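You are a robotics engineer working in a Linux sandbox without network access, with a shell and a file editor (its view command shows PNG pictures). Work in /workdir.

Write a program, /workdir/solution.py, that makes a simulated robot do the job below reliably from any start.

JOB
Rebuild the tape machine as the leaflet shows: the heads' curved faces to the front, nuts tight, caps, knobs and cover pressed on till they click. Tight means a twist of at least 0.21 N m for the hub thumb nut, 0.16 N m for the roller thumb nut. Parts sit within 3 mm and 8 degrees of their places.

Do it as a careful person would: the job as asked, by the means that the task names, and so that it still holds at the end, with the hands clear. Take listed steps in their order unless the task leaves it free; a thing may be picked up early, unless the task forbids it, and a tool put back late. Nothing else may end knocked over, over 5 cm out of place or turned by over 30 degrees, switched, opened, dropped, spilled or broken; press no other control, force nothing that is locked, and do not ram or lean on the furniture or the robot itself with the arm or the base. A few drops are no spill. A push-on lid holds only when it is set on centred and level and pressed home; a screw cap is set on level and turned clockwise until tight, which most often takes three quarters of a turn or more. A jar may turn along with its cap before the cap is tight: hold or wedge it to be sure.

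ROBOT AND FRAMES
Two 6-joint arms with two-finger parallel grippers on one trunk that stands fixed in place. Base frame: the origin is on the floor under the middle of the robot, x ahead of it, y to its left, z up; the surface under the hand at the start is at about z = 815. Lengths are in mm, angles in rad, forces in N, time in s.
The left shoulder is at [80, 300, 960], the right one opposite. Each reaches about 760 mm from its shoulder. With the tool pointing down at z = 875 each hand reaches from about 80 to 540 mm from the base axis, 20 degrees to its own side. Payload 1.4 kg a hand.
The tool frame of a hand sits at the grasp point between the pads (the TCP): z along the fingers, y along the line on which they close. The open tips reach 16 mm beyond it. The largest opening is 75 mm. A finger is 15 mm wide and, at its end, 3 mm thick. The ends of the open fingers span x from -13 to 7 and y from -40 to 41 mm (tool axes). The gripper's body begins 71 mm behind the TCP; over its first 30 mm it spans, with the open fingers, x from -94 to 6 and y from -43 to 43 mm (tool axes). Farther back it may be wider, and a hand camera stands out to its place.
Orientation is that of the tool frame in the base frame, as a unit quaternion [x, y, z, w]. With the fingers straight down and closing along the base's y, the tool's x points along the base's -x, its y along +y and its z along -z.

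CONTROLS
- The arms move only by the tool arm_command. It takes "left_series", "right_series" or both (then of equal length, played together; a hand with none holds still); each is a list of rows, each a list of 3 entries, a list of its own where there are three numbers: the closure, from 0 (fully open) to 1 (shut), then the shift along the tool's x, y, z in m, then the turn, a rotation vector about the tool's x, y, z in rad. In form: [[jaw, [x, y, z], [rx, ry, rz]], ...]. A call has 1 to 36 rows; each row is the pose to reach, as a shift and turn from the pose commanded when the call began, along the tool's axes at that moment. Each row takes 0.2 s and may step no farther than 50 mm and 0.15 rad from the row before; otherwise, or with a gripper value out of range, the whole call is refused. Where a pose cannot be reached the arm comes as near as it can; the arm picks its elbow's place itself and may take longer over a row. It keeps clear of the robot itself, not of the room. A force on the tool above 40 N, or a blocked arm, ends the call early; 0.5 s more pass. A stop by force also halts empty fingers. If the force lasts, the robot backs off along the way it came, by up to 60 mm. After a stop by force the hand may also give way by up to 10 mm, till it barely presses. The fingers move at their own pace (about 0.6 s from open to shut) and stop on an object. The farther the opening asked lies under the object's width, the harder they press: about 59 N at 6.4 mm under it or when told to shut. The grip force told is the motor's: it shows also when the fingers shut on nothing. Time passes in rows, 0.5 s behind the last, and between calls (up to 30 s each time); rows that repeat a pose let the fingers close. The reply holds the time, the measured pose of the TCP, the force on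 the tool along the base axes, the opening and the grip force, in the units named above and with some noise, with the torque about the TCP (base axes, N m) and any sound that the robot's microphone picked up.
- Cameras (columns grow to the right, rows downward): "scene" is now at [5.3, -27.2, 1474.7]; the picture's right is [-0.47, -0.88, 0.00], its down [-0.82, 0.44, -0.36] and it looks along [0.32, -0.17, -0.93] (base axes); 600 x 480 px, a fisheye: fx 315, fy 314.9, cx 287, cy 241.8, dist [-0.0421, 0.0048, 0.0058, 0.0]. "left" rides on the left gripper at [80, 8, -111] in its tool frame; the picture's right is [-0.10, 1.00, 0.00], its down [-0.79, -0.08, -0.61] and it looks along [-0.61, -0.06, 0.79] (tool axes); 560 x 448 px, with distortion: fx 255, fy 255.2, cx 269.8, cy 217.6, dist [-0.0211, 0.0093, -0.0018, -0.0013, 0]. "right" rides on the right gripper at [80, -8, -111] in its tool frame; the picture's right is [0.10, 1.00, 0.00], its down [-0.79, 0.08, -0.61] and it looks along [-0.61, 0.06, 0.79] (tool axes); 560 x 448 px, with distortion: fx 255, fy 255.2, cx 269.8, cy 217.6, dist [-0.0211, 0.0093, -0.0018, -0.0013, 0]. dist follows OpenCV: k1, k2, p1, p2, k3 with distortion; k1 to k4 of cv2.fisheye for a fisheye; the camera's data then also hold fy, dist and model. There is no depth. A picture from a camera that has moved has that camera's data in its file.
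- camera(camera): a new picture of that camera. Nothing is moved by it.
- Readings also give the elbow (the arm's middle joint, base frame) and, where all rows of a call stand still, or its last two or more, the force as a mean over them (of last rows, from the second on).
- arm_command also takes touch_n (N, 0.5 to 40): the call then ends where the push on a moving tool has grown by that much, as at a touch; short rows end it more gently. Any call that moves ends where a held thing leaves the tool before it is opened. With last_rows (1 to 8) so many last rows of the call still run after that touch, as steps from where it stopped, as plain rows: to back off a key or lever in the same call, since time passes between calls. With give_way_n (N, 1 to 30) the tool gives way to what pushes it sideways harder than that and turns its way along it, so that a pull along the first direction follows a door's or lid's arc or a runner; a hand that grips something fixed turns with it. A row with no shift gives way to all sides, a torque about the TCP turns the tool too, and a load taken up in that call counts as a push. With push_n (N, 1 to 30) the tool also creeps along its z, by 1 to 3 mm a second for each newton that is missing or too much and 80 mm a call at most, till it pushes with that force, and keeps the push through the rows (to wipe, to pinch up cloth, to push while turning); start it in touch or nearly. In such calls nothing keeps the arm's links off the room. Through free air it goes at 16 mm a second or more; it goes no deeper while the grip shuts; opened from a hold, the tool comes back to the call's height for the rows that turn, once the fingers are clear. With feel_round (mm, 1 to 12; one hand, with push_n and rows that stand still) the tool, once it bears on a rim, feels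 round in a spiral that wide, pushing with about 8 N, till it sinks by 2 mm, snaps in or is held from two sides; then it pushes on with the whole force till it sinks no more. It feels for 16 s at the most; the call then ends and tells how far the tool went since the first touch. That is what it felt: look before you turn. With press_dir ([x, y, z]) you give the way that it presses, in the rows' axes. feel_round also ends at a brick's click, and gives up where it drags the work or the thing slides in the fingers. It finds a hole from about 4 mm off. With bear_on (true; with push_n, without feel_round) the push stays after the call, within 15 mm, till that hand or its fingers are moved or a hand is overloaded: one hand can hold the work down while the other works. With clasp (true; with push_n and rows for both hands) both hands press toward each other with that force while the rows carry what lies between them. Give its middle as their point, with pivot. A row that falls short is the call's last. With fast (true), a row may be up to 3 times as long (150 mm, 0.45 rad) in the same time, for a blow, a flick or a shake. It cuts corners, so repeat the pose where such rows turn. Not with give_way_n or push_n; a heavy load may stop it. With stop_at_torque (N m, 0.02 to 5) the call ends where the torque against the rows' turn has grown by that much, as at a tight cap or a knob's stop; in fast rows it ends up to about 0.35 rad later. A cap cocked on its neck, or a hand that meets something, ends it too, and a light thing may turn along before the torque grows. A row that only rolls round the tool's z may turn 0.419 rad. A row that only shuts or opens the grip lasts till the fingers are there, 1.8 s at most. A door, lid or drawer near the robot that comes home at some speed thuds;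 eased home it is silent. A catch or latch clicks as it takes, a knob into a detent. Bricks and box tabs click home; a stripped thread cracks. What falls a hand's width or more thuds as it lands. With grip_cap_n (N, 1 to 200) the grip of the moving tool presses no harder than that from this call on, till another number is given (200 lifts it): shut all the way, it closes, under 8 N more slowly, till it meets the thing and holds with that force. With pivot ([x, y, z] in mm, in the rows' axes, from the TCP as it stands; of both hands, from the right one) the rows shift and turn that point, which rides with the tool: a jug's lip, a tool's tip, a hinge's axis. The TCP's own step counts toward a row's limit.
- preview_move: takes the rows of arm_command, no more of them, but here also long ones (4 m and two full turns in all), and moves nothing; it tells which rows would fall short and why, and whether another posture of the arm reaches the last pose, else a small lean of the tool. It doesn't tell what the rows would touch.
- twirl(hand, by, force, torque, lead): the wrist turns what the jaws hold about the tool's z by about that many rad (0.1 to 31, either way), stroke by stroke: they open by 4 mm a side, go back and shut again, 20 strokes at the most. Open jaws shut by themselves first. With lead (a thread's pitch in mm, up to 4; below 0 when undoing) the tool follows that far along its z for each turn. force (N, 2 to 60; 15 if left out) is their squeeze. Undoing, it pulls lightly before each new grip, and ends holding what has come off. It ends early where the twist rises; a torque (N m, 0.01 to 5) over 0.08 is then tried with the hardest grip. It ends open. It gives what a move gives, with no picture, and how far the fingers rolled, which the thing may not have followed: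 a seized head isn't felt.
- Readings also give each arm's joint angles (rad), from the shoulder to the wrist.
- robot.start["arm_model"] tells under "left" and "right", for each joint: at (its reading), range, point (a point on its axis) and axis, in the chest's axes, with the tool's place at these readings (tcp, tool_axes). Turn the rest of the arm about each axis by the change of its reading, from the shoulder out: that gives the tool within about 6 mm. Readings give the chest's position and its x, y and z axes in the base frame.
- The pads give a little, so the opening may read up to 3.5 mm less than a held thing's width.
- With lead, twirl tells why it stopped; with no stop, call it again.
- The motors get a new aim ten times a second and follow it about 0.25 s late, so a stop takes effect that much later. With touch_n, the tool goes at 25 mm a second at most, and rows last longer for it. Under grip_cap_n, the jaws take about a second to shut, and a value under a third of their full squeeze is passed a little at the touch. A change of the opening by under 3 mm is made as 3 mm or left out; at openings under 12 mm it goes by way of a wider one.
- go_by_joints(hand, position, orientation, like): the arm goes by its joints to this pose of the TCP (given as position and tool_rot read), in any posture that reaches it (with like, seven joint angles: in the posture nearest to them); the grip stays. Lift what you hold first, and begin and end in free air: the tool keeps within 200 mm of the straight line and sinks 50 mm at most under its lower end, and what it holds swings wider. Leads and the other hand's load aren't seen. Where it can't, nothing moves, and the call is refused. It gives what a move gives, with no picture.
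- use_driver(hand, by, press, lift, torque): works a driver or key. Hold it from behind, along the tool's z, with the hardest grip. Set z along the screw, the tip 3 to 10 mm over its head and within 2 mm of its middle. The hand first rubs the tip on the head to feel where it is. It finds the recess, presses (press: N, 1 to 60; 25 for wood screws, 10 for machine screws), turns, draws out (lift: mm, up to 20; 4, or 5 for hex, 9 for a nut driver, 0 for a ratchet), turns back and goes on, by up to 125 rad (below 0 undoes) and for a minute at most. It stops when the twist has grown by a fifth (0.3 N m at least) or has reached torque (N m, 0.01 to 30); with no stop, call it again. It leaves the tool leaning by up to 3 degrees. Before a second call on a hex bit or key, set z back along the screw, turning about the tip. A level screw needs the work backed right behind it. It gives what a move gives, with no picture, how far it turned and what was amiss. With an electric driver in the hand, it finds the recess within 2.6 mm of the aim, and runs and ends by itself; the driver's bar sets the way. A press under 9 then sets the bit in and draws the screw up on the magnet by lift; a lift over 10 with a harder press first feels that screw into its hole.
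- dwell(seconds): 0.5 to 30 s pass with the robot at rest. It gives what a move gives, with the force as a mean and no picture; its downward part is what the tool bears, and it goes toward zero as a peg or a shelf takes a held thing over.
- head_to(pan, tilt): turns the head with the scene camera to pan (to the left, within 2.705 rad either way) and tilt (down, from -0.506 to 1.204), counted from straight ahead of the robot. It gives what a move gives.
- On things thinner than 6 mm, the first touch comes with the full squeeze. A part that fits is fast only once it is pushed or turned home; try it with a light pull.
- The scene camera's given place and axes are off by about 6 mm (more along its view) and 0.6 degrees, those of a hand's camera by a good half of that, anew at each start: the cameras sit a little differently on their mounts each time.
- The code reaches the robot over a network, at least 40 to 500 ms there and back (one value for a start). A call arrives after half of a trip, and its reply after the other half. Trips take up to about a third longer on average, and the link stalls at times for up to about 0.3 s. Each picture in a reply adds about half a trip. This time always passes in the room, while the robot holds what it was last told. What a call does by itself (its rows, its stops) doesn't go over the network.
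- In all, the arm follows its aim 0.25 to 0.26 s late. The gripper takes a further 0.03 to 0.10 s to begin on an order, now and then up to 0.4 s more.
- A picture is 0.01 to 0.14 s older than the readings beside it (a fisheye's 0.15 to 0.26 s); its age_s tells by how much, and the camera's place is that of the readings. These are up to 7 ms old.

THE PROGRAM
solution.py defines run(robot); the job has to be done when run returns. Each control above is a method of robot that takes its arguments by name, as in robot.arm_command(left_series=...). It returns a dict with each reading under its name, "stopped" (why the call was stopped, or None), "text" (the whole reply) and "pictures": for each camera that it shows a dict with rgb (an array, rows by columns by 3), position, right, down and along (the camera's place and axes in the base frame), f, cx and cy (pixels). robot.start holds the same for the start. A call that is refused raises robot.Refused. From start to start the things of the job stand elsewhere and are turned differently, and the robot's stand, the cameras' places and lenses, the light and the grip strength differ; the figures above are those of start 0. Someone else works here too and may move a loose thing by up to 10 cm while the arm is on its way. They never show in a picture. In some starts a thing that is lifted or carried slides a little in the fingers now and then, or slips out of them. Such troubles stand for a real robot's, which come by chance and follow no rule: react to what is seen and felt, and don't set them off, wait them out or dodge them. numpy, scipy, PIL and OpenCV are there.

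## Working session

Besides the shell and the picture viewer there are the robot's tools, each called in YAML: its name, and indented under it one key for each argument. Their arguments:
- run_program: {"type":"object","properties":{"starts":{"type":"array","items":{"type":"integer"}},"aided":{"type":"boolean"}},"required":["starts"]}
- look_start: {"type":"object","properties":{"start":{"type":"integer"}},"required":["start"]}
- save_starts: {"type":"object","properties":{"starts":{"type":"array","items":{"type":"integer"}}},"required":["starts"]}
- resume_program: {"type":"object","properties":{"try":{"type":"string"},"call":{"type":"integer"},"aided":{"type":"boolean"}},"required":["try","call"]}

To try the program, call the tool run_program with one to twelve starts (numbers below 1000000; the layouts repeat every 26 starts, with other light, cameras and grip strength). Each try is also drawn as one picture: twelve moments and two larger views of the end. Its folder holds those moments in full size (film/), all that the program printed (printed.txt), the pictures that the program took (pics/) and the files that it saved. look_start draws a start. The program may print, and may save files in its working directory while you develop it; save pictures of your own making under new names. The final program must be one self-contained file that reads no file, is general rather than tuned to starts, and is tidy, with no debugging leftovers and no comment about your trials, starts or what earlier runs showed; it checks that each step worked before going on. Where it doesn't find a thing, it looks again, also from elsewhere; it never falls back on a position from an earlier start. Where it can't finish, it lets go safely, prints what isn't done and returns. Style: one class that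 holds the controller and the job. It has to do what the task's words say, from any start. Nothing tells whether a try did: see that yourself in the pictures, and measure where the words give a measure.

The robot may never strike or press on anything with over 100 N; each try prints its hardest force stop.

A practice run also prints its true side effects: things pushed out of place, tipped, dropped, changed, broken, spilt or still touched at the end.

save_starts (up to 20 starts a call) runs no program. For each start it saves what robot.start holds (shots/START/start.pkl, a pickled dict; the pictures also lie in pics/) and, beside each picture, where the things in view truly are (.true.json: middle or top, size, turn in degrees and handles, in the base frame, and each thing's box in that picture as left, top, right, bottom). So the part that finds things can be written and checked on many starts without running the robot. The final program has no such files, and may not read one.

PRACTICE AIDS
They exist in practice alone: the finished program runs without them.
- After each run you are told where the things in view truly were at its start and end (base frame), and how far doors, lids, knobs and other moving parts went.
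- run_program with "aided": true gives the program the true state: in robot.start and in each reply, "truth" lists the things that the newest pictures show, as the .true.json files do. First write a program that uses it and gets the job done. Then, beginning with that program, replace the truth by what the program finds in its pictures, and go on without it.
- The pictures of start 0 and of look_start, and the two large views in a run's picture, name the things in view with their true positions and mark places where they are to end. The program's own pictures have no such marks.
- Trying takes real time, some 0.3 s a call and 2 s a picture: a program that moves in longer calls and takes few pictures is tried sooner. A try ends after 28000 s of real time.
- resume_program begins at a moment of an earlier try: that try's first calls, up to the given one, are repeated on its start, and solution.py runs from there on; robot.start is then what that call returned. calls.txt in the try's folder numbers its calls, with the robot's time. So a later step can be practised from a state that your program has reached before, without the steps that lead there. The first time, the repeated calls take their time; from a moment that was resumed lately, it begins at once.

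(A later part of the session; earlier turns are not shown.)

```bash
cd /workdir/dev; ls; wc -l src/*
```

```text
a.txt
aid.py
b.txt
build.py
c.py
cache
cam.py
det0.pkl
det1.pkl
e1.py
e2.py
e3.py
e4.py
e5.py
e6.py
e7.py
e8.py
ed.py
fake.py
fk
harness.py
kin.py
layouts.pkl
lib.py
m.png
m1.png
mont.py
o.sh
ov.py
p.py
pecks.pkl
show.py
simplan.py
src
src_023
src_v1
st
t1.py
t10.py
t11.py
t12.py
t13.py
t14.py
t15.py
t16.py
t17.py
t18.py
t19.py
t2.py
t20.py
t21.py
t22.py
t23.py
t24.py
t25.py
t26.py
t27.py
t28.py
t3.py
t30.py
t31.py
t32.py
t33.py
t34.py
t35.py
t36.py
t37.py
t38.py
t39.py
t4.py
t40.py
t41.py
t42.py
t43.py
t44.py
t45.py
t46.py
t5.py
t6.py
t7.py
t8.py
t9.py
tones.pkl
track.py
truth.py
views.py
   119 src/10_head.py
   149 src/20_geom.py
   171 src/30_cam.py
   215 src/40_models.py
   193 src/45_find.py
   268 src/50_class.py
   117 src/55_see.py
   180 src/60_plan.py
   368 src/70_act.py
   131 src/80_job.py
  1911 total
```

```bash
cd /workdir/dev; cat src/10_head* src/20_geom* src/30_cam* src/40_models*
```

```text
"""Rebuild the tape machine as its leaflet shows.

Everything is worked out in the deck's frame: origin in the middle of the top panel, x to the back, y to the left,
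z up, lengths in mm.  The cameras find their own poses from the deck's edges; those poses calibrate the arms, and the
same pictures tell where a part stands or how it sits in the fingers.
"""
from contextlib import suppress
from types import SimpleNamespace as Record

import cv2
import numpy as np
from scipy.ndimage import gaussian_filter, gaussian_filter1d
from scipy.spatial import cKDTree
from scipy.spatial.transform import Rotation

HANDS = ("left", "right")
UP = np.array([0.0, 0.0, 1.0])

# The machine.
PANEL_HEIGHT = 815.0
TABLE = -75.0
DECK_HALF = np.array([125.0, 200.0])
DECK_CORNERS = np.array([(x, y, 0.0) for x in (-125, 0, 125) for y in (-200, 0, 200)])
SPINDLES, GUIDES, SHAFTS = ((55, 115), (55, -115)), ((-45, 155), (-45, -155)), ((-98, 125), (-98, 70))
CAPSTAN, PINCH_POST = (-28, -88), (-66, -94)
POSTS = [  # places, radius, height
    (SPINDLES, 4, 52), (GUIDES, 4, 30), (SHAFTS, 3, 15), ([CAPSTAN], 4, 26), ([PINCH_POST], 4, 32),
    ([(-40, y) for y in (-40, -28, -6, 6, 28, 40)], 2.5, 13)]


def round_kind(name, paints, fit, *outline, grip=None, floor=0.0, torque=0.0, pitch=0.0):
    """A turned part.  Its outline runs from foot to top, as (radius, height, 1 where a crease shows)."""
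    radius, height = np.max(outline, 0)[:2]
    profile = np.array([(0, 0, 0), *outline, (outline[-1][0], height - 3, 0) if outline[-1][0] < 5 else (0, height, 0)], float)
    return Record(name=name, paints=paints, fit=fit, profile=profile, box=None, radius=float(radius), height=float(height),
                  grip=grip or 2.0 * radius, floor=floor, torque=torque, pitch=pitch)


def box_kind(name, paints, fit, deep, wide, height):
    return Record(name=name, paints=paints, fit=fit, box=(deep, wide), radius=np.hypot(deep, wide), height=height, floor=0.0)


# Its parts.  A head has its curved face toward its own -x.
KINDS = {kind.name: kind for kind in (
    box_kind("erase head", ("red", "red shade", "steel"), "loose", 11.5, 12, 23),
    box_kind("record head", ("blue", "blue shade", "steel"), "loose", 11.5, 12, 23),
    box_kind("playback head", ("green", "green shade", "steel"), "loose", 11.5, 12, 23),
    box_kind("head cover", ("cream", "cream shade", "cream"), "click", 20.5, 53.5, 34),
    round_kind("pinch roller", ("black", "black shade", "steel"), "loose",
               (16, 0, 0), (18, 2, 0), (18, 18, 0), (16, 20, 0), (9.3, 20, 1), (4.2, 20, 1)),
    round_kind("capstan sleeve", ("brass", "brass shade"), "loose",
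               (7.6, 0, 0), (8, 0.4, 0), (8, 23.6, 0), (7.6, 24, 0), (4.05, 24, 1)),
    round_kind("roller thumb nut", ("brass", "brass shade"), "screw",
               (8, 0, 0), (8, 4.5, 0), (12.6, 4.5, 0), (13, 4.9, 0), (13, 14.8, 0), (11.8, 16, 0), (4.05, 16, 1),
               floor=3.5, torque=0.16, pitch=1.4),
    round_kind("guide roller", ("white", "white shade"), "loose",
               (14, 0, 0), (14, 4, 1), (12.35, 5.5, 0), (12.35, 14.5, 0), (14, 16, 0), (14, 20, 1), (4.1, 20, 1)),
    round_kind("roller cap", ("yellow", "yellow shade"), "click", (9.7, 0, 0), (10, 0.3, 0), (10, 12.5, 0), (8.8, 14, 0)),
    round_kind("reel table", ("black", "steel shade"), "loose",
               (27, 0, 0), (28, 1, 0), (28, 12.3, 0), (25.8, 12.3, 1), (25.8, 14, 0)),
    round_kind("hub adaptor", ("orange", "orange shade"), "loose",
               (24, 0, 0), (24, 3.5, 1), (19, 3.5, 1), (19, 22.6, 1), (16, 26, 1), (4.05, 26, 1), grip=38.0, floor=4.0),
    round_kind("hub thumb nut", ("black", "black shade"), "screw",
               (9, 0, 0), (9, 4.6, 0), (15.5, 4.6, 0), (16, 5.1, 0), (16, 14.5, 0), (14.5, 16, 0), (4.1, 16, 1),
               floor=3.5, torque=0.21, pitch=1.2),
    round_kind("level knob", ("steel", "black shade"), "click", (11.5, 0, 0), (12, 0.5, 0), (12, 17.5, 0), (10.55, 20, 1)))}
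PAINTS = {  # brightness, redness and greenness against the table's, and the spread of each
    "black": (-0.9, 0.48, -0.04, 0.35, 0.12, 0.04), "black shade": (-1.25, 0.15, -0.03, 0.45, 0.2, 0.04),
    "blue": (0, -0.25, -0.07, 0.2, 0.15, 0.04), "blue shade": (-0.9, -0.5, -0.05, 0.3, 0.2, 0.04),
    "brass": (-0.16, 1.3, 0.12, 0.3, 0.4, 0.1), "brass shade": (-0.75, 0.8, 0.14, 0.3, 0.45, 0.1),
    "cream": (0.6, 0.57, -0.02, 0.15, 0.08, 0.03), "cream shade": (0.03, 0.57, -0.01, 0.3, 0.12, 0.03),
    "green": (-0.1, 0.33, 0.36, 0.2, 0.12, 0.12), "green shade": (-0.9, 0, 0.3, 0.3, 0.2, 0.12),
    "orange": (0.04, 1.55, 0.04, 0.2, 0.35, 0.06), "orange shade": (-0.5, 1.9, 0.03, 0.3, 0.4, 0.08),
    "red": (-0.13, 1.3, -0.41, 0.2, 0.3, 0.12), "red shade": (-0.85, 1.05, -0.48, 0.3, 0.35, 0.15),
    "steel": (0.2, 0.49, -0.04, 0.28, 0.12, 0.03), "steel shade": (-0.45, 0.15, -0.03, 0.35, 0.2, 0.03),
    "white": (0.58, 0.43, -0.05, 0.15, 0.08, 0.03), "white shade": (0.2, 0.43, -0.05, 0.3, 0.1, 0.03),
    "yellow": (0.25, 1.2, 0.23, 0.15, 0.35, 0.08), "yellow shade": (-0.15, 1.25, 0.26, 0.25, 0.4, 0.1)}
BARE_TABLE, ANY_PAINT = (-0.05, 0, 0, 0.2, 0.05, 0.02), (-0.2, 0.5, 0, 0.7, 0.6, 0.15)
LEAFLET_STEPS = [  # what goes where, and at which height its foot comes to rest
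    ("erase head", [(-43, 34)], 4), ("record head", [(-43, 0)], 4), ("playback head", [(-43, -34)], 4),
    ("pinch roller", [PINCH_POST], 0), ("capstan sleeve", [CAPSTAN], 0), ("roller thumb nut", [PINCH_POST], 20),
    ("head cover", [(-40, 0)], 0), ("guide roller", GUIDES, 0), ("roller cap", GUIDES, 20), ("reel table", SPINDLES, 0),
    ("hub adaptor", SPINDLES, 14), ("hub thumb nut", SPINDLES, 40), ("level knob", SHAFTS, 0)]

# The arms.
FULL_OPENING = 75.0
BODY = [[0, 0, 0, 155, 426, 0, 800, 855], [66, 300, 0, 0, 0, 49, 855, 1010], [66, -300, 0, 0, 0, 49, 855, 1010]]
BODY_GUARDS = np.array([(84, 0, -123, 23), (-50, 0, -140, 39)] + [   # balls on the hand that the robot keeps off its body
    (x, side * y, z, radius) for side in (1, -1) for x, y, z, radius in ((-3, 37, 0, 23), (-5, 49, -54, 26), (-83, 49, -61, 25))])
CAMERA_MOUNTS = {"left": (80.2, 8.2, -110.2, -0.4958, -0.5474, 1.6025),
                 "right": (80.2, -8.2, -110.2, -0.5332, -0.4838, 1.4165)}
ARM_ERRORS = np.r_[[12.0] * 3, [0.03] * 3,               # shoulder's place and turn
                   [0.03] * 6,                           # joint zeros
                   [0.006] * 4,                          # sag under the arm's weight
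                   [2.5] * 3, [0.005] * 3,               # camera on its mount
                   [0.7] * 3]                            # link lengths
HEADINGS = np.arange(-24, 24) * np.pi / 24
PITCHES = np.arange(-6, 11) / 10
STYLES = sorted((  # ways to grip: leaning sideways, off the middle, high up, with little room round the part, coming in aslant
    Record(lean=lean, shift=shift, shallow=shallow, spare=spare, slant=slant,
           cost=12 * abs(lean) + 3.5 * abs(shift) ** 1.5 + 3 * shallow + (spare < 10) + 0.5 * slant)
    for lean in (0, 0.1, -0.1, 0.2, -0.2, 0.3, -0.3, 0.42, -0.42) for shift in (0, 0.5, -0.5, 1, -1) for shallow in (False, True)
    for spare, slant in ((14, 0), (7, 0), (7, 0.8))), key=lambda style: style.cost)
STRAIGHTEST_ELBOW = 0.25
JOINT_STIFFNESS = np.array([80.0, 80.0, 80.0, 10.0, 10.0, 10.0])   # N m per rad
DITHER = np.array([0.005, 0.009, -0.011, 0.008, 0.006, 0.006])
CLIMB_STEPS = np.array([(7 * np.cos(slope) * np.cos(way), 7 * np.cos(slope) * np.sin(way), 7 * np.sin(slope), *turn)
                        for turn in [(0, 0, 0), *np.eye(3) * 0.04, *np.eye(3) * -0.04]
                        for slope, count in ((np.pi / 2, 1), (0.9, 8), (0.05, 8)) for way in np.arange(count) * np.pi / 4])
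SEARCH_SPOTS = np.stack(np.meshgrid(*[np.linspace(-8, 8, 65)] * 2, indexing="ij"), -1)
NEIGHBOURS = np.array([(x, y, 0.0) for x in (0, -1, 1) for y in (0, -1, 1)])
SIZE_DOUBT = 0.008
LEAST_GAP = 1.5
SPOOL_RADIUS = 89.0
SUNK_IN = 2.4
ARC_STEP = 0.05
RELAY_COST = 6.0
JOINT_PLAY = np.array([0.0012, 0.0008, 0.0008, 0.0015, 0.0015, 0.002])


# ---------------------------------------------------------------------------------------------------------- geometry

def unit(v):
    return v / (np.linalg.norm(v, axis=-1, keepdims=True) + 1e-12)


def wrap(angle):
    return (angle + np.pi) % (2 * np.pi) - np.pi


def vectors(*coordinates):
    return np.stack(np.broadcast_arrays(*coordinates), -1).astype(float)


def about(axis, angle):
    """Rotation matrices about the x (0), y (1) or z (2) axis."""
    angle = np.asarray(angle, float)
    matrix = np.zeros(angle.shape + (3, 3))
    i, j = (axis + 1) % 3, (axis + 2) % 3
    matrix[..., axis, axis] = 1
    matrix[..., i, i] = matrix[..., j, j] = np.cos(angle)
    matrix[..., j, i], matrix[..., i, j] = np.sin(angle), -np.sin(angle)
    return matrix


def pose(place=(0, 0, 0), axes=np.eye(3)):
    place, axes = np.asarray(place, float), np.asarray(axes, float)
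    matrix = np.zeros(np.broadcast_shapes(place.shape[:-1], axes.shape[:-2]) + (4, 4))
    matrix[..., :3, :3], matrix[..., :3, 3], matrix[..., 3, 3] = axes, place, 1
    return matrix


def inverse(frame):
    axes = np.swapaxes(frame[..., :3, :3], -1, -2)
    return pose(-(axes @ frame[..., :3, 3:])[..., 0], axes)


def carried(frame, points):
    """Points given in a frame, in the coordinates that the frame itself is given in."""
    return points @ np.swapaxes(frame[..., :3, :3], -1, -2) + frame[..., None, :3, 3]


def raised(frame, height):
    return pose(np.multiply.outer(height, UP)) @ frame


def from_twist(twist):
    twist = np.asarray(twist, float)
    axes = Rotation.from_rotvec(twist[..., 3:].reshape(-1, 3)).as_matrix()
    return pose(twist[..., :3], axes.reshape(twist.shape[:-1] + (3, 3)))


def to_twist(frame):
    turn = Rotation.from_matrix(frame[..., :3, :3].reshape(-1, 3, 3)).as_rotvec() if frame.size else np.zeros(0)
    return np.concatenate([frame[..., :3, 3], turn.reshape(frame.shape[:-2] + (3,))], -1)


def between(first, last, shares):
    """Poses on the straight way from one pose to another."""
    return first @ from_twist(np.multiply.outer(shares, to_twist(inverse(first) @ last)))


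def tool_axes(heading, pitch):
    """Fingers down, then tipped by pitch toward heading; they close on a level line."""
    return about(2, heading) @ about(1, np.pi - np.asarray(pitch))


def heading_of(frame):
    return np.arctan2(frame[..., 1, 0], frame[..., 0, 0])


def circle(count):
    angle = np.arange(count) * 2 * np.pi / count
    return vectors(np.cos(angle), np.sin(angle), 0)


# -------------------------------------------------------------------------------------------------------- kinematics
# An arm's angles are: swing, shoulder, elbow, wrist pitch, wrist yaw, roll.

def arm_frames(arm, angles, stretch=np.zeros(3)):
    """The tool's pose, and the places of shoulder, elbow and the two wrist joints, in the base frame."""
    swing = about(2, angles[..., 0])
    slopes = np.cumsum(angles[..., 1:4], -1)
    joints = [arm.foot + swing[..., 0] * arm.shoulder]
    for i, sense in enumerate((1, 1, -1)):
        link = swing @ about(1, slopes[..., i])
        joints.append(joints[-1] + link[..., 2] * sense * (arm.links[i] + stretch[..., i, None]))
    axes = link @ about(0, angles[..., 4]) @ about(2, angles[..., 5]) @ about(1, np.pi)
    return pose(joints[-1] + axes @ arm.hand_offset, axes), np.stack(joints, -2)


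def arm_angles(arm, tool):
    """The angles that bring the tool to a pose, or as near as the stretched arm gets."""
    wrist = tool[..., :3, 3] - tool[..., :3, :3] @ arm.hand_offset - arm.foot
    swing = np.arctan2(wrist[..., 1], wrist[..., 0])
    axes = about(2, -swing) @ tool[..., :3, :3] @ about(1, np.pi)
    slope = np.arctan2(axes[..., 0, 2], axes[..., 2, 2])
    upper, fore, last = arm.links
    out = np.hypot(wrist[..., 0], wrist[..., 1]) - arm.shoulder + last * np.sin(slope)
    high = wrist[..., 2] + last * np.cos(slope)
    elbow = np.arccos(np.clip((out ** 2 + high ** 2 - upper ** 2 - fore ** 2) / (2 * upper * fore), -1, 1))
    shoulder = np.arctan2(out, high) - np.arctan2(fore * np.sin(elbow), upper + fore * np.cos(elbow))
    return np.stack([swing, shoulder, elbow, slope - shoulder - elbow, -np.arcsin(np.clip(axes[..., 1, 2], -1, 1)),
                     np.arctan2(axes[..., 1, 0], axes[..., 1, 1])], -1)


def angle_errors(angles, errors):
    """How far the joints truly stand from their readings: zero offsets, and sag by the levers of the arm's weight."""
    upper, fore, wrist = np.moveaxis(np.sin(np.cumsum(angles[..., 1:4], -1)), -1, 0)
    at_wrist = -2.0 * wrist
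    at_elbow = at_wrist + 4.5 * fore
    at_yaw = -np.sin(angles[..., 4]) * np.sqrt(1 - wrist ** 2)
    return errors[..., 6:12] + vectors(0, errors[..., 12] * 0.4 * (at_elbow + 8 * upper - 8),
                                       errors[..., 13] * 0.6 * (at_elbow - 4), errors[..., 14] * at_wrist,
                                       errors[..., 15] * at_yaw, 0)


def arm_base(arm, errors):
    return arm.base @ pose(arm.foot) @ from_twist(errors[..., :6]) @ pose(-arm.foot)


def true_tool(arm, angles, errors=None):
    """The tool's pose in the deck's frame when the joints read these angles."""
    errors = arm.errors if errors is None else errors
    return arm_base(arm, errors) @ arm_frames(arm, angles + angle_errors(angles, errors), errors[..., 22:25])[0]


def true_mount(arm, errors):
    return pose(errors[..., :3]) @ arm.mount @ from_twist(errors * (0, 0, 0, 1, 1, 1))


def angles_for(arm, tool):
    """The joint readings at which the tool truly has this pose."""
    model = Record(**{**vars(arm), "links": arm.links + arm.errors[22:25]})
    true = arm_angles(model, inverse(arm_base(arm, arm.errors)) @ tool)
    return true - angle_errors(true - angle_errors(true, arm.errors), arm.errors)


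def joint_room(arm, angles):
    """How far the nearest joint is from the end of its range."""
    return np.minimum(angles - arm.limits[0], arm.limits[1] - angles).min(-1)



def body_room(arm, angles):
    """How far the hand is from where the robot would hold it off its own body."""
    guards = carried(arm_frames(arm, angles)[0], BODY_GUARDS[:, :3])
    return (distances(guards, BODY, 70) - BODY_GUARDS[:, 3]).min(-1)

# ----------------------------------------------------------------------------------------------------------- cameras

def pixels(view, points):
    """Where points given in the camera's own frame appear in its picture."""
    x, y, z = np.moveaxis(points, -1, 0)
    k = view.distortion
    if view.fisheye:
        radius = np.hypot(x, y) + 1e-9
        angle = np.arctan2(radius, z)
        scale = angle * np.polyval([k[3], k[2], k[1], k[0], 1], angle ** 2) / radius
        return np.stack([x * scale, y * scale], -1) * view.focal + view.centre
    depth = np.maximum(z, np.hypot(x, y) / 3 + 1e-9)
    x, y = x / depth, y / depth
    r2 = x * x + y * y
    scale = 1 + r2 * (k[0] + r2 * (k[1] + r2 * k[4]))
    return np.stack([x * scale + 2 * k[2] * x * y + k[3] * (r2 + 2 * x * x),
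< truncated lines 286-381 >
...] > 0, groove, response) / level)[:, 5:-5], steps[6:-6]
    before, here, after = response[:, :-2], response[:, 1:-1], response[:, 2:]
    peak = (here >= before) & (here > after)
    best = np.argmax(np.where(peak, np.minimum(here, 0.5) * np.exp(-(steps / reach) ** 2), -1), 1)
    before, here, after, peak = (a[np.arange(len(best)), best] for a in (before, here, after, peak))
    return steps[best] + 0.25 * np.clip((before - after) / np.minimum(before - 2 * here + after, -1e-6), -1, 1), here * peak


def fit_edges(view, edges_for, frame_for, spread, start=None, hidden=None, reaches=(8, 5, 3, 2)):
    """Fit parameters, expected at 0 with a covariance of spread, so that a body's edges lie on those in the picture.

    frame_for gives the body's pose for parameters; edges_for gives its edges for the camera's place in its frame.
    """
    prior = np.linalg.inv(spread)
    values = np.zeros(len(prior)) if start is None else np.array(start, float)
    nudges = np.sqrt(np.diag(spread)) * 1e-3
    fit = Record(values=values, spread=spread, hits=0, seen=0, share=0.0, information=0 * prior)
    for reach in reaches:
        frame = frame_for(values)
        edges = edges_for((inverse(frame) @ view.pose)[:3, 3])
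        edges = edges[in_sight(view, carried(frame, edges[:, :3]), hidden)]
        if len(edges) < 8:
            return fit
        spots, normals = edges_in_picture(view, edges, frame)
        offsets, strengths = seek_edges(view, edges, spots, normals, reach)
        found = spots + offsets[:, None] * normals
        for _ in range(4):
            trials = values + np.vstack([0 * nudges, np.diag(nudges)])
            misses = ((found - project(view, carried(frame_for(trials), edges[:, :3]))) * normals).sum(-1)
            slopes = (misses[0] - misses[1:]) / nudges[:, None]
            weights = (strengths > 0.1) / (1 + (misses[0] / max(0.6, reach / 2 - 0.5)) ** 2) ** 2 / 0.6 ** 2
            information = (slopes * weights) @ slopes.T
            values = values + np.linalg.solve(information + prior, slopes @ (weights * misses[0]) - prior @ values)
    hits = int(((np.abs(misses[0]) < 1) & (strengths > 0.1)).sum())
    return Record(values=values, spread=np.linalg.inv(information + prior), hits=hits, seen=len(edges),
                  share=hits / len(edges), information=information)


def search_edges(view, edges, frame_for, spread):
    """A first guess for fit_edges when the body may be far from where it is expected."""
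    edges = edges[(edges[:, 12] == 0) & in_sight(view, carried(frame_for(np.zeros(len(spread))), edges[:, :3]), 0 * view.hidden)]
    best = np.zeros((1, len(spread)))
    if len(edges) < 8:
        return best[0]
    edges = edges[::1 + len(edges) // 200]
    normals = edges_in_picture(view, edges, frame_for(best[0]))[1]
    random = np.random.default_rng(0)
    for blur, scale, count, kept in ((4, 1.1, 4000, 30), (3, 0.4, 2500, 15), (2, 0.2, 1500, 5), (1.3, 0.08, 800, 1)):
        image = cv2.GaussianBlur(view.image, (0, 0), blur)
        gain = (view.hidden == 0)[..., None] * blur * 0.3 / (image.mean(2, keepdims=True) + 15)
        trials = best[random.integers(len(best), size=count)]
        trials = trials + scale * random.normal(size=trials.shape) @ np.linalg.cholesky(spread).T
        spots = project(view, carried(frame_for(trials), edges[:, :3]))
        right, down = ((sample((cv2.Sobel(image, -1, *order) * gain).astype(np.float32), spots) * edges[:, 9:12]).sum(2)
                       for order in ((1, 0), (0, 1)))
        match = right * normals[:, 0] + down * normals[:, 1] - 1.5 * np.abs(right * normals[:, 1] - down * normals[:, 0])
        best = trials[np.argsort(-np.clip(match, 0, 0.6).sum(1))[:kept]]
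    return best[0]


# ------------------------------------------------------------------------------------------------------------ solids
# A solid is an upright box with rounded corners: x, y, yaw, half depth, half width, corner radius, foot, top.

def block(x, y, deep, wide, foot, top, yaw=0.0):
    return [x, y, yaw, deep, wide, 0, foot, top]


def cylinder(x, y, radius, foot, top):
    return [x, y, 0, 0, 0, radius, foot, top]


def distances(points, solids, most=20.0):
    """How far points are from the nearest solid, up to a limit; below 0 inside."""
    x, y, z = points.reshape(-1, 3).T.copy()
    nearest = np.full(len(x), float(most))
    for cx, cy, yaw, deep, wide, radius, foot, top in solids:
        reach = np.hypot(deep, wide) + radius + most
        near = np.flatnonzero((z < top + most) & (np.abs(x - cx) < reach) & (np.abs(y - cy) < reach))
        if len(near):
            dx, dy = x[near] - cx, y[near] - cy
            along = np.abs(dx * np.cos(yaw) + dy * np.sin(yaw)) - deep
            across = np.abs(dy * np.cos(yaw) - dx * np.sin(yaw)) - wide
            gap = corner_distance(corner_distance(along, across) - radius, np.maximum(foot - z[near], z[near] - top))
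            nearest[near] = np.minimum(nearest[near], gap)
    return nearest.reshape(points.shape[:-1])


def corner_distance(first, second):
    return np.hypot(np.maximum(first, 0), np.maximum(second, 0)) + np.minimum(np.maximum(first, second), 0)


def first_hits(origins, directions, solids, margin=0.0):
    """How far rays run before they enter one of the solids, each taken as a box."""
    origins, directions = np.broadcast_arrays(origins, directions)
    nearest = np.full(origins.shape[:-1], np.inf)
    for x, y, yaw, deep, wide, radius, foot, top in solids:
        axes, half = about(2, yaw), np.array([deep + 0.9 * radius, wide + 0.9 * radius, (top - foot) / 2]) + margin
        pace = 1 / (directions @ axes + 1e-12)
        middle, spread = (((x, y, (foot + top) / 2) - origins) @ axes) * pace, half * np.abs(pace)
        enter, leave = (middle - spread).max(-1), (middle + spread).min(-1)
        nearest = np.where((enter < leave) & (leave > 0), np.minimum(nearest, enter), nearest)
    return nearest


def unblocked(points, eye, solids, margin=0.5, slack=3.0):
    """Whether points are seen from a place.  What lies within the slack in front of a point doesn't count."""
    return first_hits(eye, unit(points - eye), solids, margin) > np.linalg.norm(points - eye, axis=-1) - slack


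def machine_solids():
    return ([block(0, 0, 125, 200, TABLE, 1), block(-126, -93, 5, 63, -36, -24), block(-40, 0, 17, 50, 0, 4),
             block(60, 0, 17.5, 57.5, 0, 4)]
            + [cylinder(*place, radius, 0, height) for places, radius, height in POSTS for place in places])


def part_solids(kind, frame):
    x, y, z = frame[:3, 3]
    if kind.box:
        return [block(x, y, *kind.box, z, z + kind.height, heading_of(frame))]
    return [cylinder(x, y, kind.radius, z, z + kind.height)]


def part_hull(kind):
    """Points round a part's foot and top."""
    if kind.box:
        steps = np.linspace(-1, 1, 11)
        rim = np.vstack([vectors(*pair, 0) for s in (1, -1) for pair in ((steps, s), (s, steps))]) * (*kind.box, 0)
    else:
        rim = circle(20) * kind.radius
    return np.vstack([rim, rim + kind.height * UP])


# ------------------------------------------------------------------------------------------------------------- parts

def swollen(frame, kind, share):
    """A part's pose, with its size changed about its middle: outlines never show a size quite truly."""
    share = np.asarray(share)[..., None]
    return frame @ pose(-share * UP * kind.height / 2, (1 + share[..., None]) * np.eye(3))


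def new_part(kind, frame):
    """A thing that has been seen.  Its votes tell how well each kind has fitted it."""
    return Record(kind=kind, pose=frame, in_hand=None, seat=None, seated=False, moves=0, votes=np.zeros(len(KINDS)), sharpness=0.0)


def head_front(across):
    """The x of a head's curved face."""
    return -11.5 + 6 * np.abs(across / 11.5) ** 2.4


def prism_edges(corners, creases, height, eye, step):
    """The edges of an upright prism, its corners given clockwise, that are seen from a place."""
    edges, following = [], np.roll(corners, -1, 0)
    outward = unit(np.cross(UP, following - corners))
    facing = ((eye - corners) * outward).sum(1) > 0
    for first, last, normal, crease, seen, seen_before in zip(corners, following, outward, creases, facing, np.roll(facing, 1)):
        count = max(1, round(np.linalg.norm(last - first) / step))
        edges += [straight_edge(first + z * UP, last + z * UP, count, normal) for z in (height, 0)[:1 + seen]]
        if seen != seen_before or (seen and crease):
            edges.append(straight_edge(first, first + height * UP, round(height / step), unit(first)))
    return edges


def part_edges(kind, eye):
    """The edges of a part that are seen from a place in its own frame."""
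    if not kind.box:
        return turned_edges(kind.profile, eye)
    corners = vectors([1, 1, -1, -1], [1, -1, -1, 1], 0) * (*kind.box, 0)
    if kind.name == "head cover":
        return np.vstack(prism_edges(corners, [True] * 4, kind.height, eye, 4))
    across = np.linspace(-12, 12, 9)
    corners = np.vstack([corners[:2], vectors(np.minimum(head_front(across), -5.5), across, 0)])
    return np.vstack(prism_edges(corners, np.abs(corners[:, 1]) == 12, kind.height, eye, 2)
                     + [straight_edge((-5.5, -11, kind.height), (-5.5, 11, kind.height), 11, (-1, 0, 0))])


def turned_edges(profile, eye):
    """The outline and the creases of a turned part that are seen from a place."""
    radii, heights, creases = profile.T
    normals, edges = unit(np.c_[np.diff(heights), -np.diff(radii)]), []
    for i in range(1, len(profile) - 1):
        ring = circle(int(radii[i] * 2.2) + 10)
        below, above = ((ring @ eye - radii[i]) * out + (eye[2] - heights[i]) * up > 0 for out, up in normals[i - 1:i + 1])
        ring = ring[(below != above) | (below & (creases[i] > 0))]
        edges.append(edge_samples(ring * radii[i] + heights[i] * UP, np.cross(ring, UP), ring))
        for sense in (1, -1) if radii[i] == radii[i + 1] and heights[i + 1] > heights[i] + 2 else ():
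            out = about(2, sense * np.arccos(min(1, radii[i] / np.hypot(*eye[:2])))) @ unit(eye * (1, 1, 0))
            edges.append(straight_edge(out * radii[i] + heights[i] * UP, out * radii[i] + heights[i + 1] * UP,
                                       int((heights[i + 1] - heights[i]) / 2), out))
    edges, outer = np.vstack(edges), slice(1, np.argmax(heights) + 1)
    rays = edges[:, None, :3] + unit(eye - edges[:, :3])[:, None] * np.arange(1.0, 50)[:, None]
    girth = np.interp(rays[..., 2], (heights + 1e-6 * np.arange(len(heights)))[outer], radii[outer], 0, 0)
    return edges[(np.hypot(rays[..., 0], rays[..., 1]) > girth - 0.15).all(1)]


# ----------------------------------------------------------------------------------------------------------- gripper

FINGER = np.array([  # along the tool's z: the x of the finger's sloping edge, and its thickness
    (12.2, -8.65, 2.5), (5.2, -15.1, 3.74), (-1.8, -20.4, 5.0), (-11.8, -26.55, 6.74), (-21.8, -33.1, 10.8), (-41.8, -58, 19.2),
    (-52, -95, 27), (-60, -95, 32), (-75, -95, 32)])
FINGER_FLAT = 6.65
FINGER_TIP = 15.2


def finger_edges(opening):
    """The fingers' outlines as the hand's own camera sees them."""
    edges, (z, x, thick), grey = [], FINGER.T, (0.33, 0.33, 0.33)
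    for side in (1, -1):
        pad = opening / 2 + 0.5
        for points, outward in ((vectors(x, side * pad, z)[:5], -side), (vectors(FINGER_FLAT, side * (pad + thick), z)[:6], side)):
            edges += [straight_edge(a, b, 6, (0, outward, 0), grey) for a, b in zip(points, points[1:])]
    return np.vstack(edges)


def gripper_bodies(opening):
    """Convex pieces that cover the gripper in its camera's picture."""
    bodies = [np.array([(x, y, z) for x in (-97, 9) for y in (-48, 48) for z in (-60, -150)], float)]
    for side in (1, -1):
        layers = [[(x, side * (opening / 2 + y), z + 3 * (z > 10)) for x in (slope, FINGER_FLAT) for y in (0, thick + 1)]
                  for z, slope, thick in FINGER]
        bodies += [np.array(upper + lower) for upper, lower in zip(layers, layers[1:])]
    return bodies


def finger_points():
    """Points on the shut fingers, each with the side (1 or -1) that it opens to."""
    points = []
    for z in (FINGER_TIP, 10, 5, 0, -6, -12, -20, -29, -40, -52, -62, -74):
        slope, thick = (np.interp(-z, -FINGER[:, 0], FINGER[:, i]) for i in (1, 2))
        points += [(x, side * y, z, side) for side in (1, -1) for x in np.linspace(slope, FINGER_FLAT, 5 if z > -10 else 7)
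                   for y in ((0, thick) if x in (slope, FINGER_FLAT) or z > 0 else (thick,))]
    return np.array(points, float)


FINGER_POINTS = finger_points()
HAND_BALLS = np.array([(x, y, z, 14) for x in np.linspace(-83, -6, 5) for y in np.linspace(-32, 32, 4) for z in (-76, -94)]
                      + [(-44, 0, z, 36) for z in (-125, -160, -195)]
                      + [(80, 0, -115, 20), (55, 0, -118, 14), (30, 0, -118, 14)], float)


def grip_width(kind, heading=0.0):
    """How wide a part is between pads that close across a heading in its frame."""
    if not kind.box:
        return np.full(np.shape(heading), kind.grip)
    (deep, wide), cos, sin = kind.box, np.abs(np.cos(heading)) + 1e-9, np.abs(np.sin(heading)) + 1e-9
    return 2 * np.minimum(deep * sin + wide * cos, np.minimum((deep + 10 * cos) / sin, (wide + 10 * sin) / cos))


def holds(kind, heading, pitch, style):
    """Tool poses in a part's frame, their ways out, the widths gripped, and whether both pads get hold of it."""
    width, lean = grip_width(kind, heading), abs(style.lean)
    lowest = kind.floor + 2 + (style.spare / 2 + 2.5) * np.sin(lean)
    highest = kind.height - (5 + width * np.sin(lean)) / np.cos(lean)
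    usual = max(3.0, kind.height - 18.0)
    tips = np.maximum(highest if style.shallow else np.minimum(usual - width * np.sin(lean), highest), lowest)
    leaning = about(2, heading) @ about(0, style.lean)
    above_tips = FINGER_TIP * np.cos(pitch) + np.maximum(FINGER_FLAT * np.sin(pitch), FINGER[0, 1] * np.sin(pitch))
    place = vectors(style.shift * (3 + 0.35 * kind.radius) - 1 - 7 * pitch, (tips + kind.height) / 2 * np.sin(style.lean),
                    width / 2 * np.sin(lean) + tips * np.cos(lean) + above_tips)
    out = vectors(-style.slant * np.tan(pitch), 0, 1) * (kind.height + 12 - tips)[..., None]
    place, out = ((leaning @ vector[..., None])[..., 0] for vector in (place, out))
    return (pose(place, leaning @ about(1, np.pi - pitch)), out,
            width * np.cos(lean) + (kind.height - tips) * np.sin(lean), highest >= lowest)


def entry_height(seat):
    """How far above its seat a part's foot comes clear of what it is set over."""
    if np.abs(seat[:2, 3] - (-40, 0)).max() < 1 and seat[2, 3] == 0:
        return 28.0
    return max(height for places, _, height in POSTS for place in places if np.hypot(*(seat[:2, 3] - place)) < 8) - seat[2, 3]


class Trouble(Exception):
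    """A step did not go as it should."""
```

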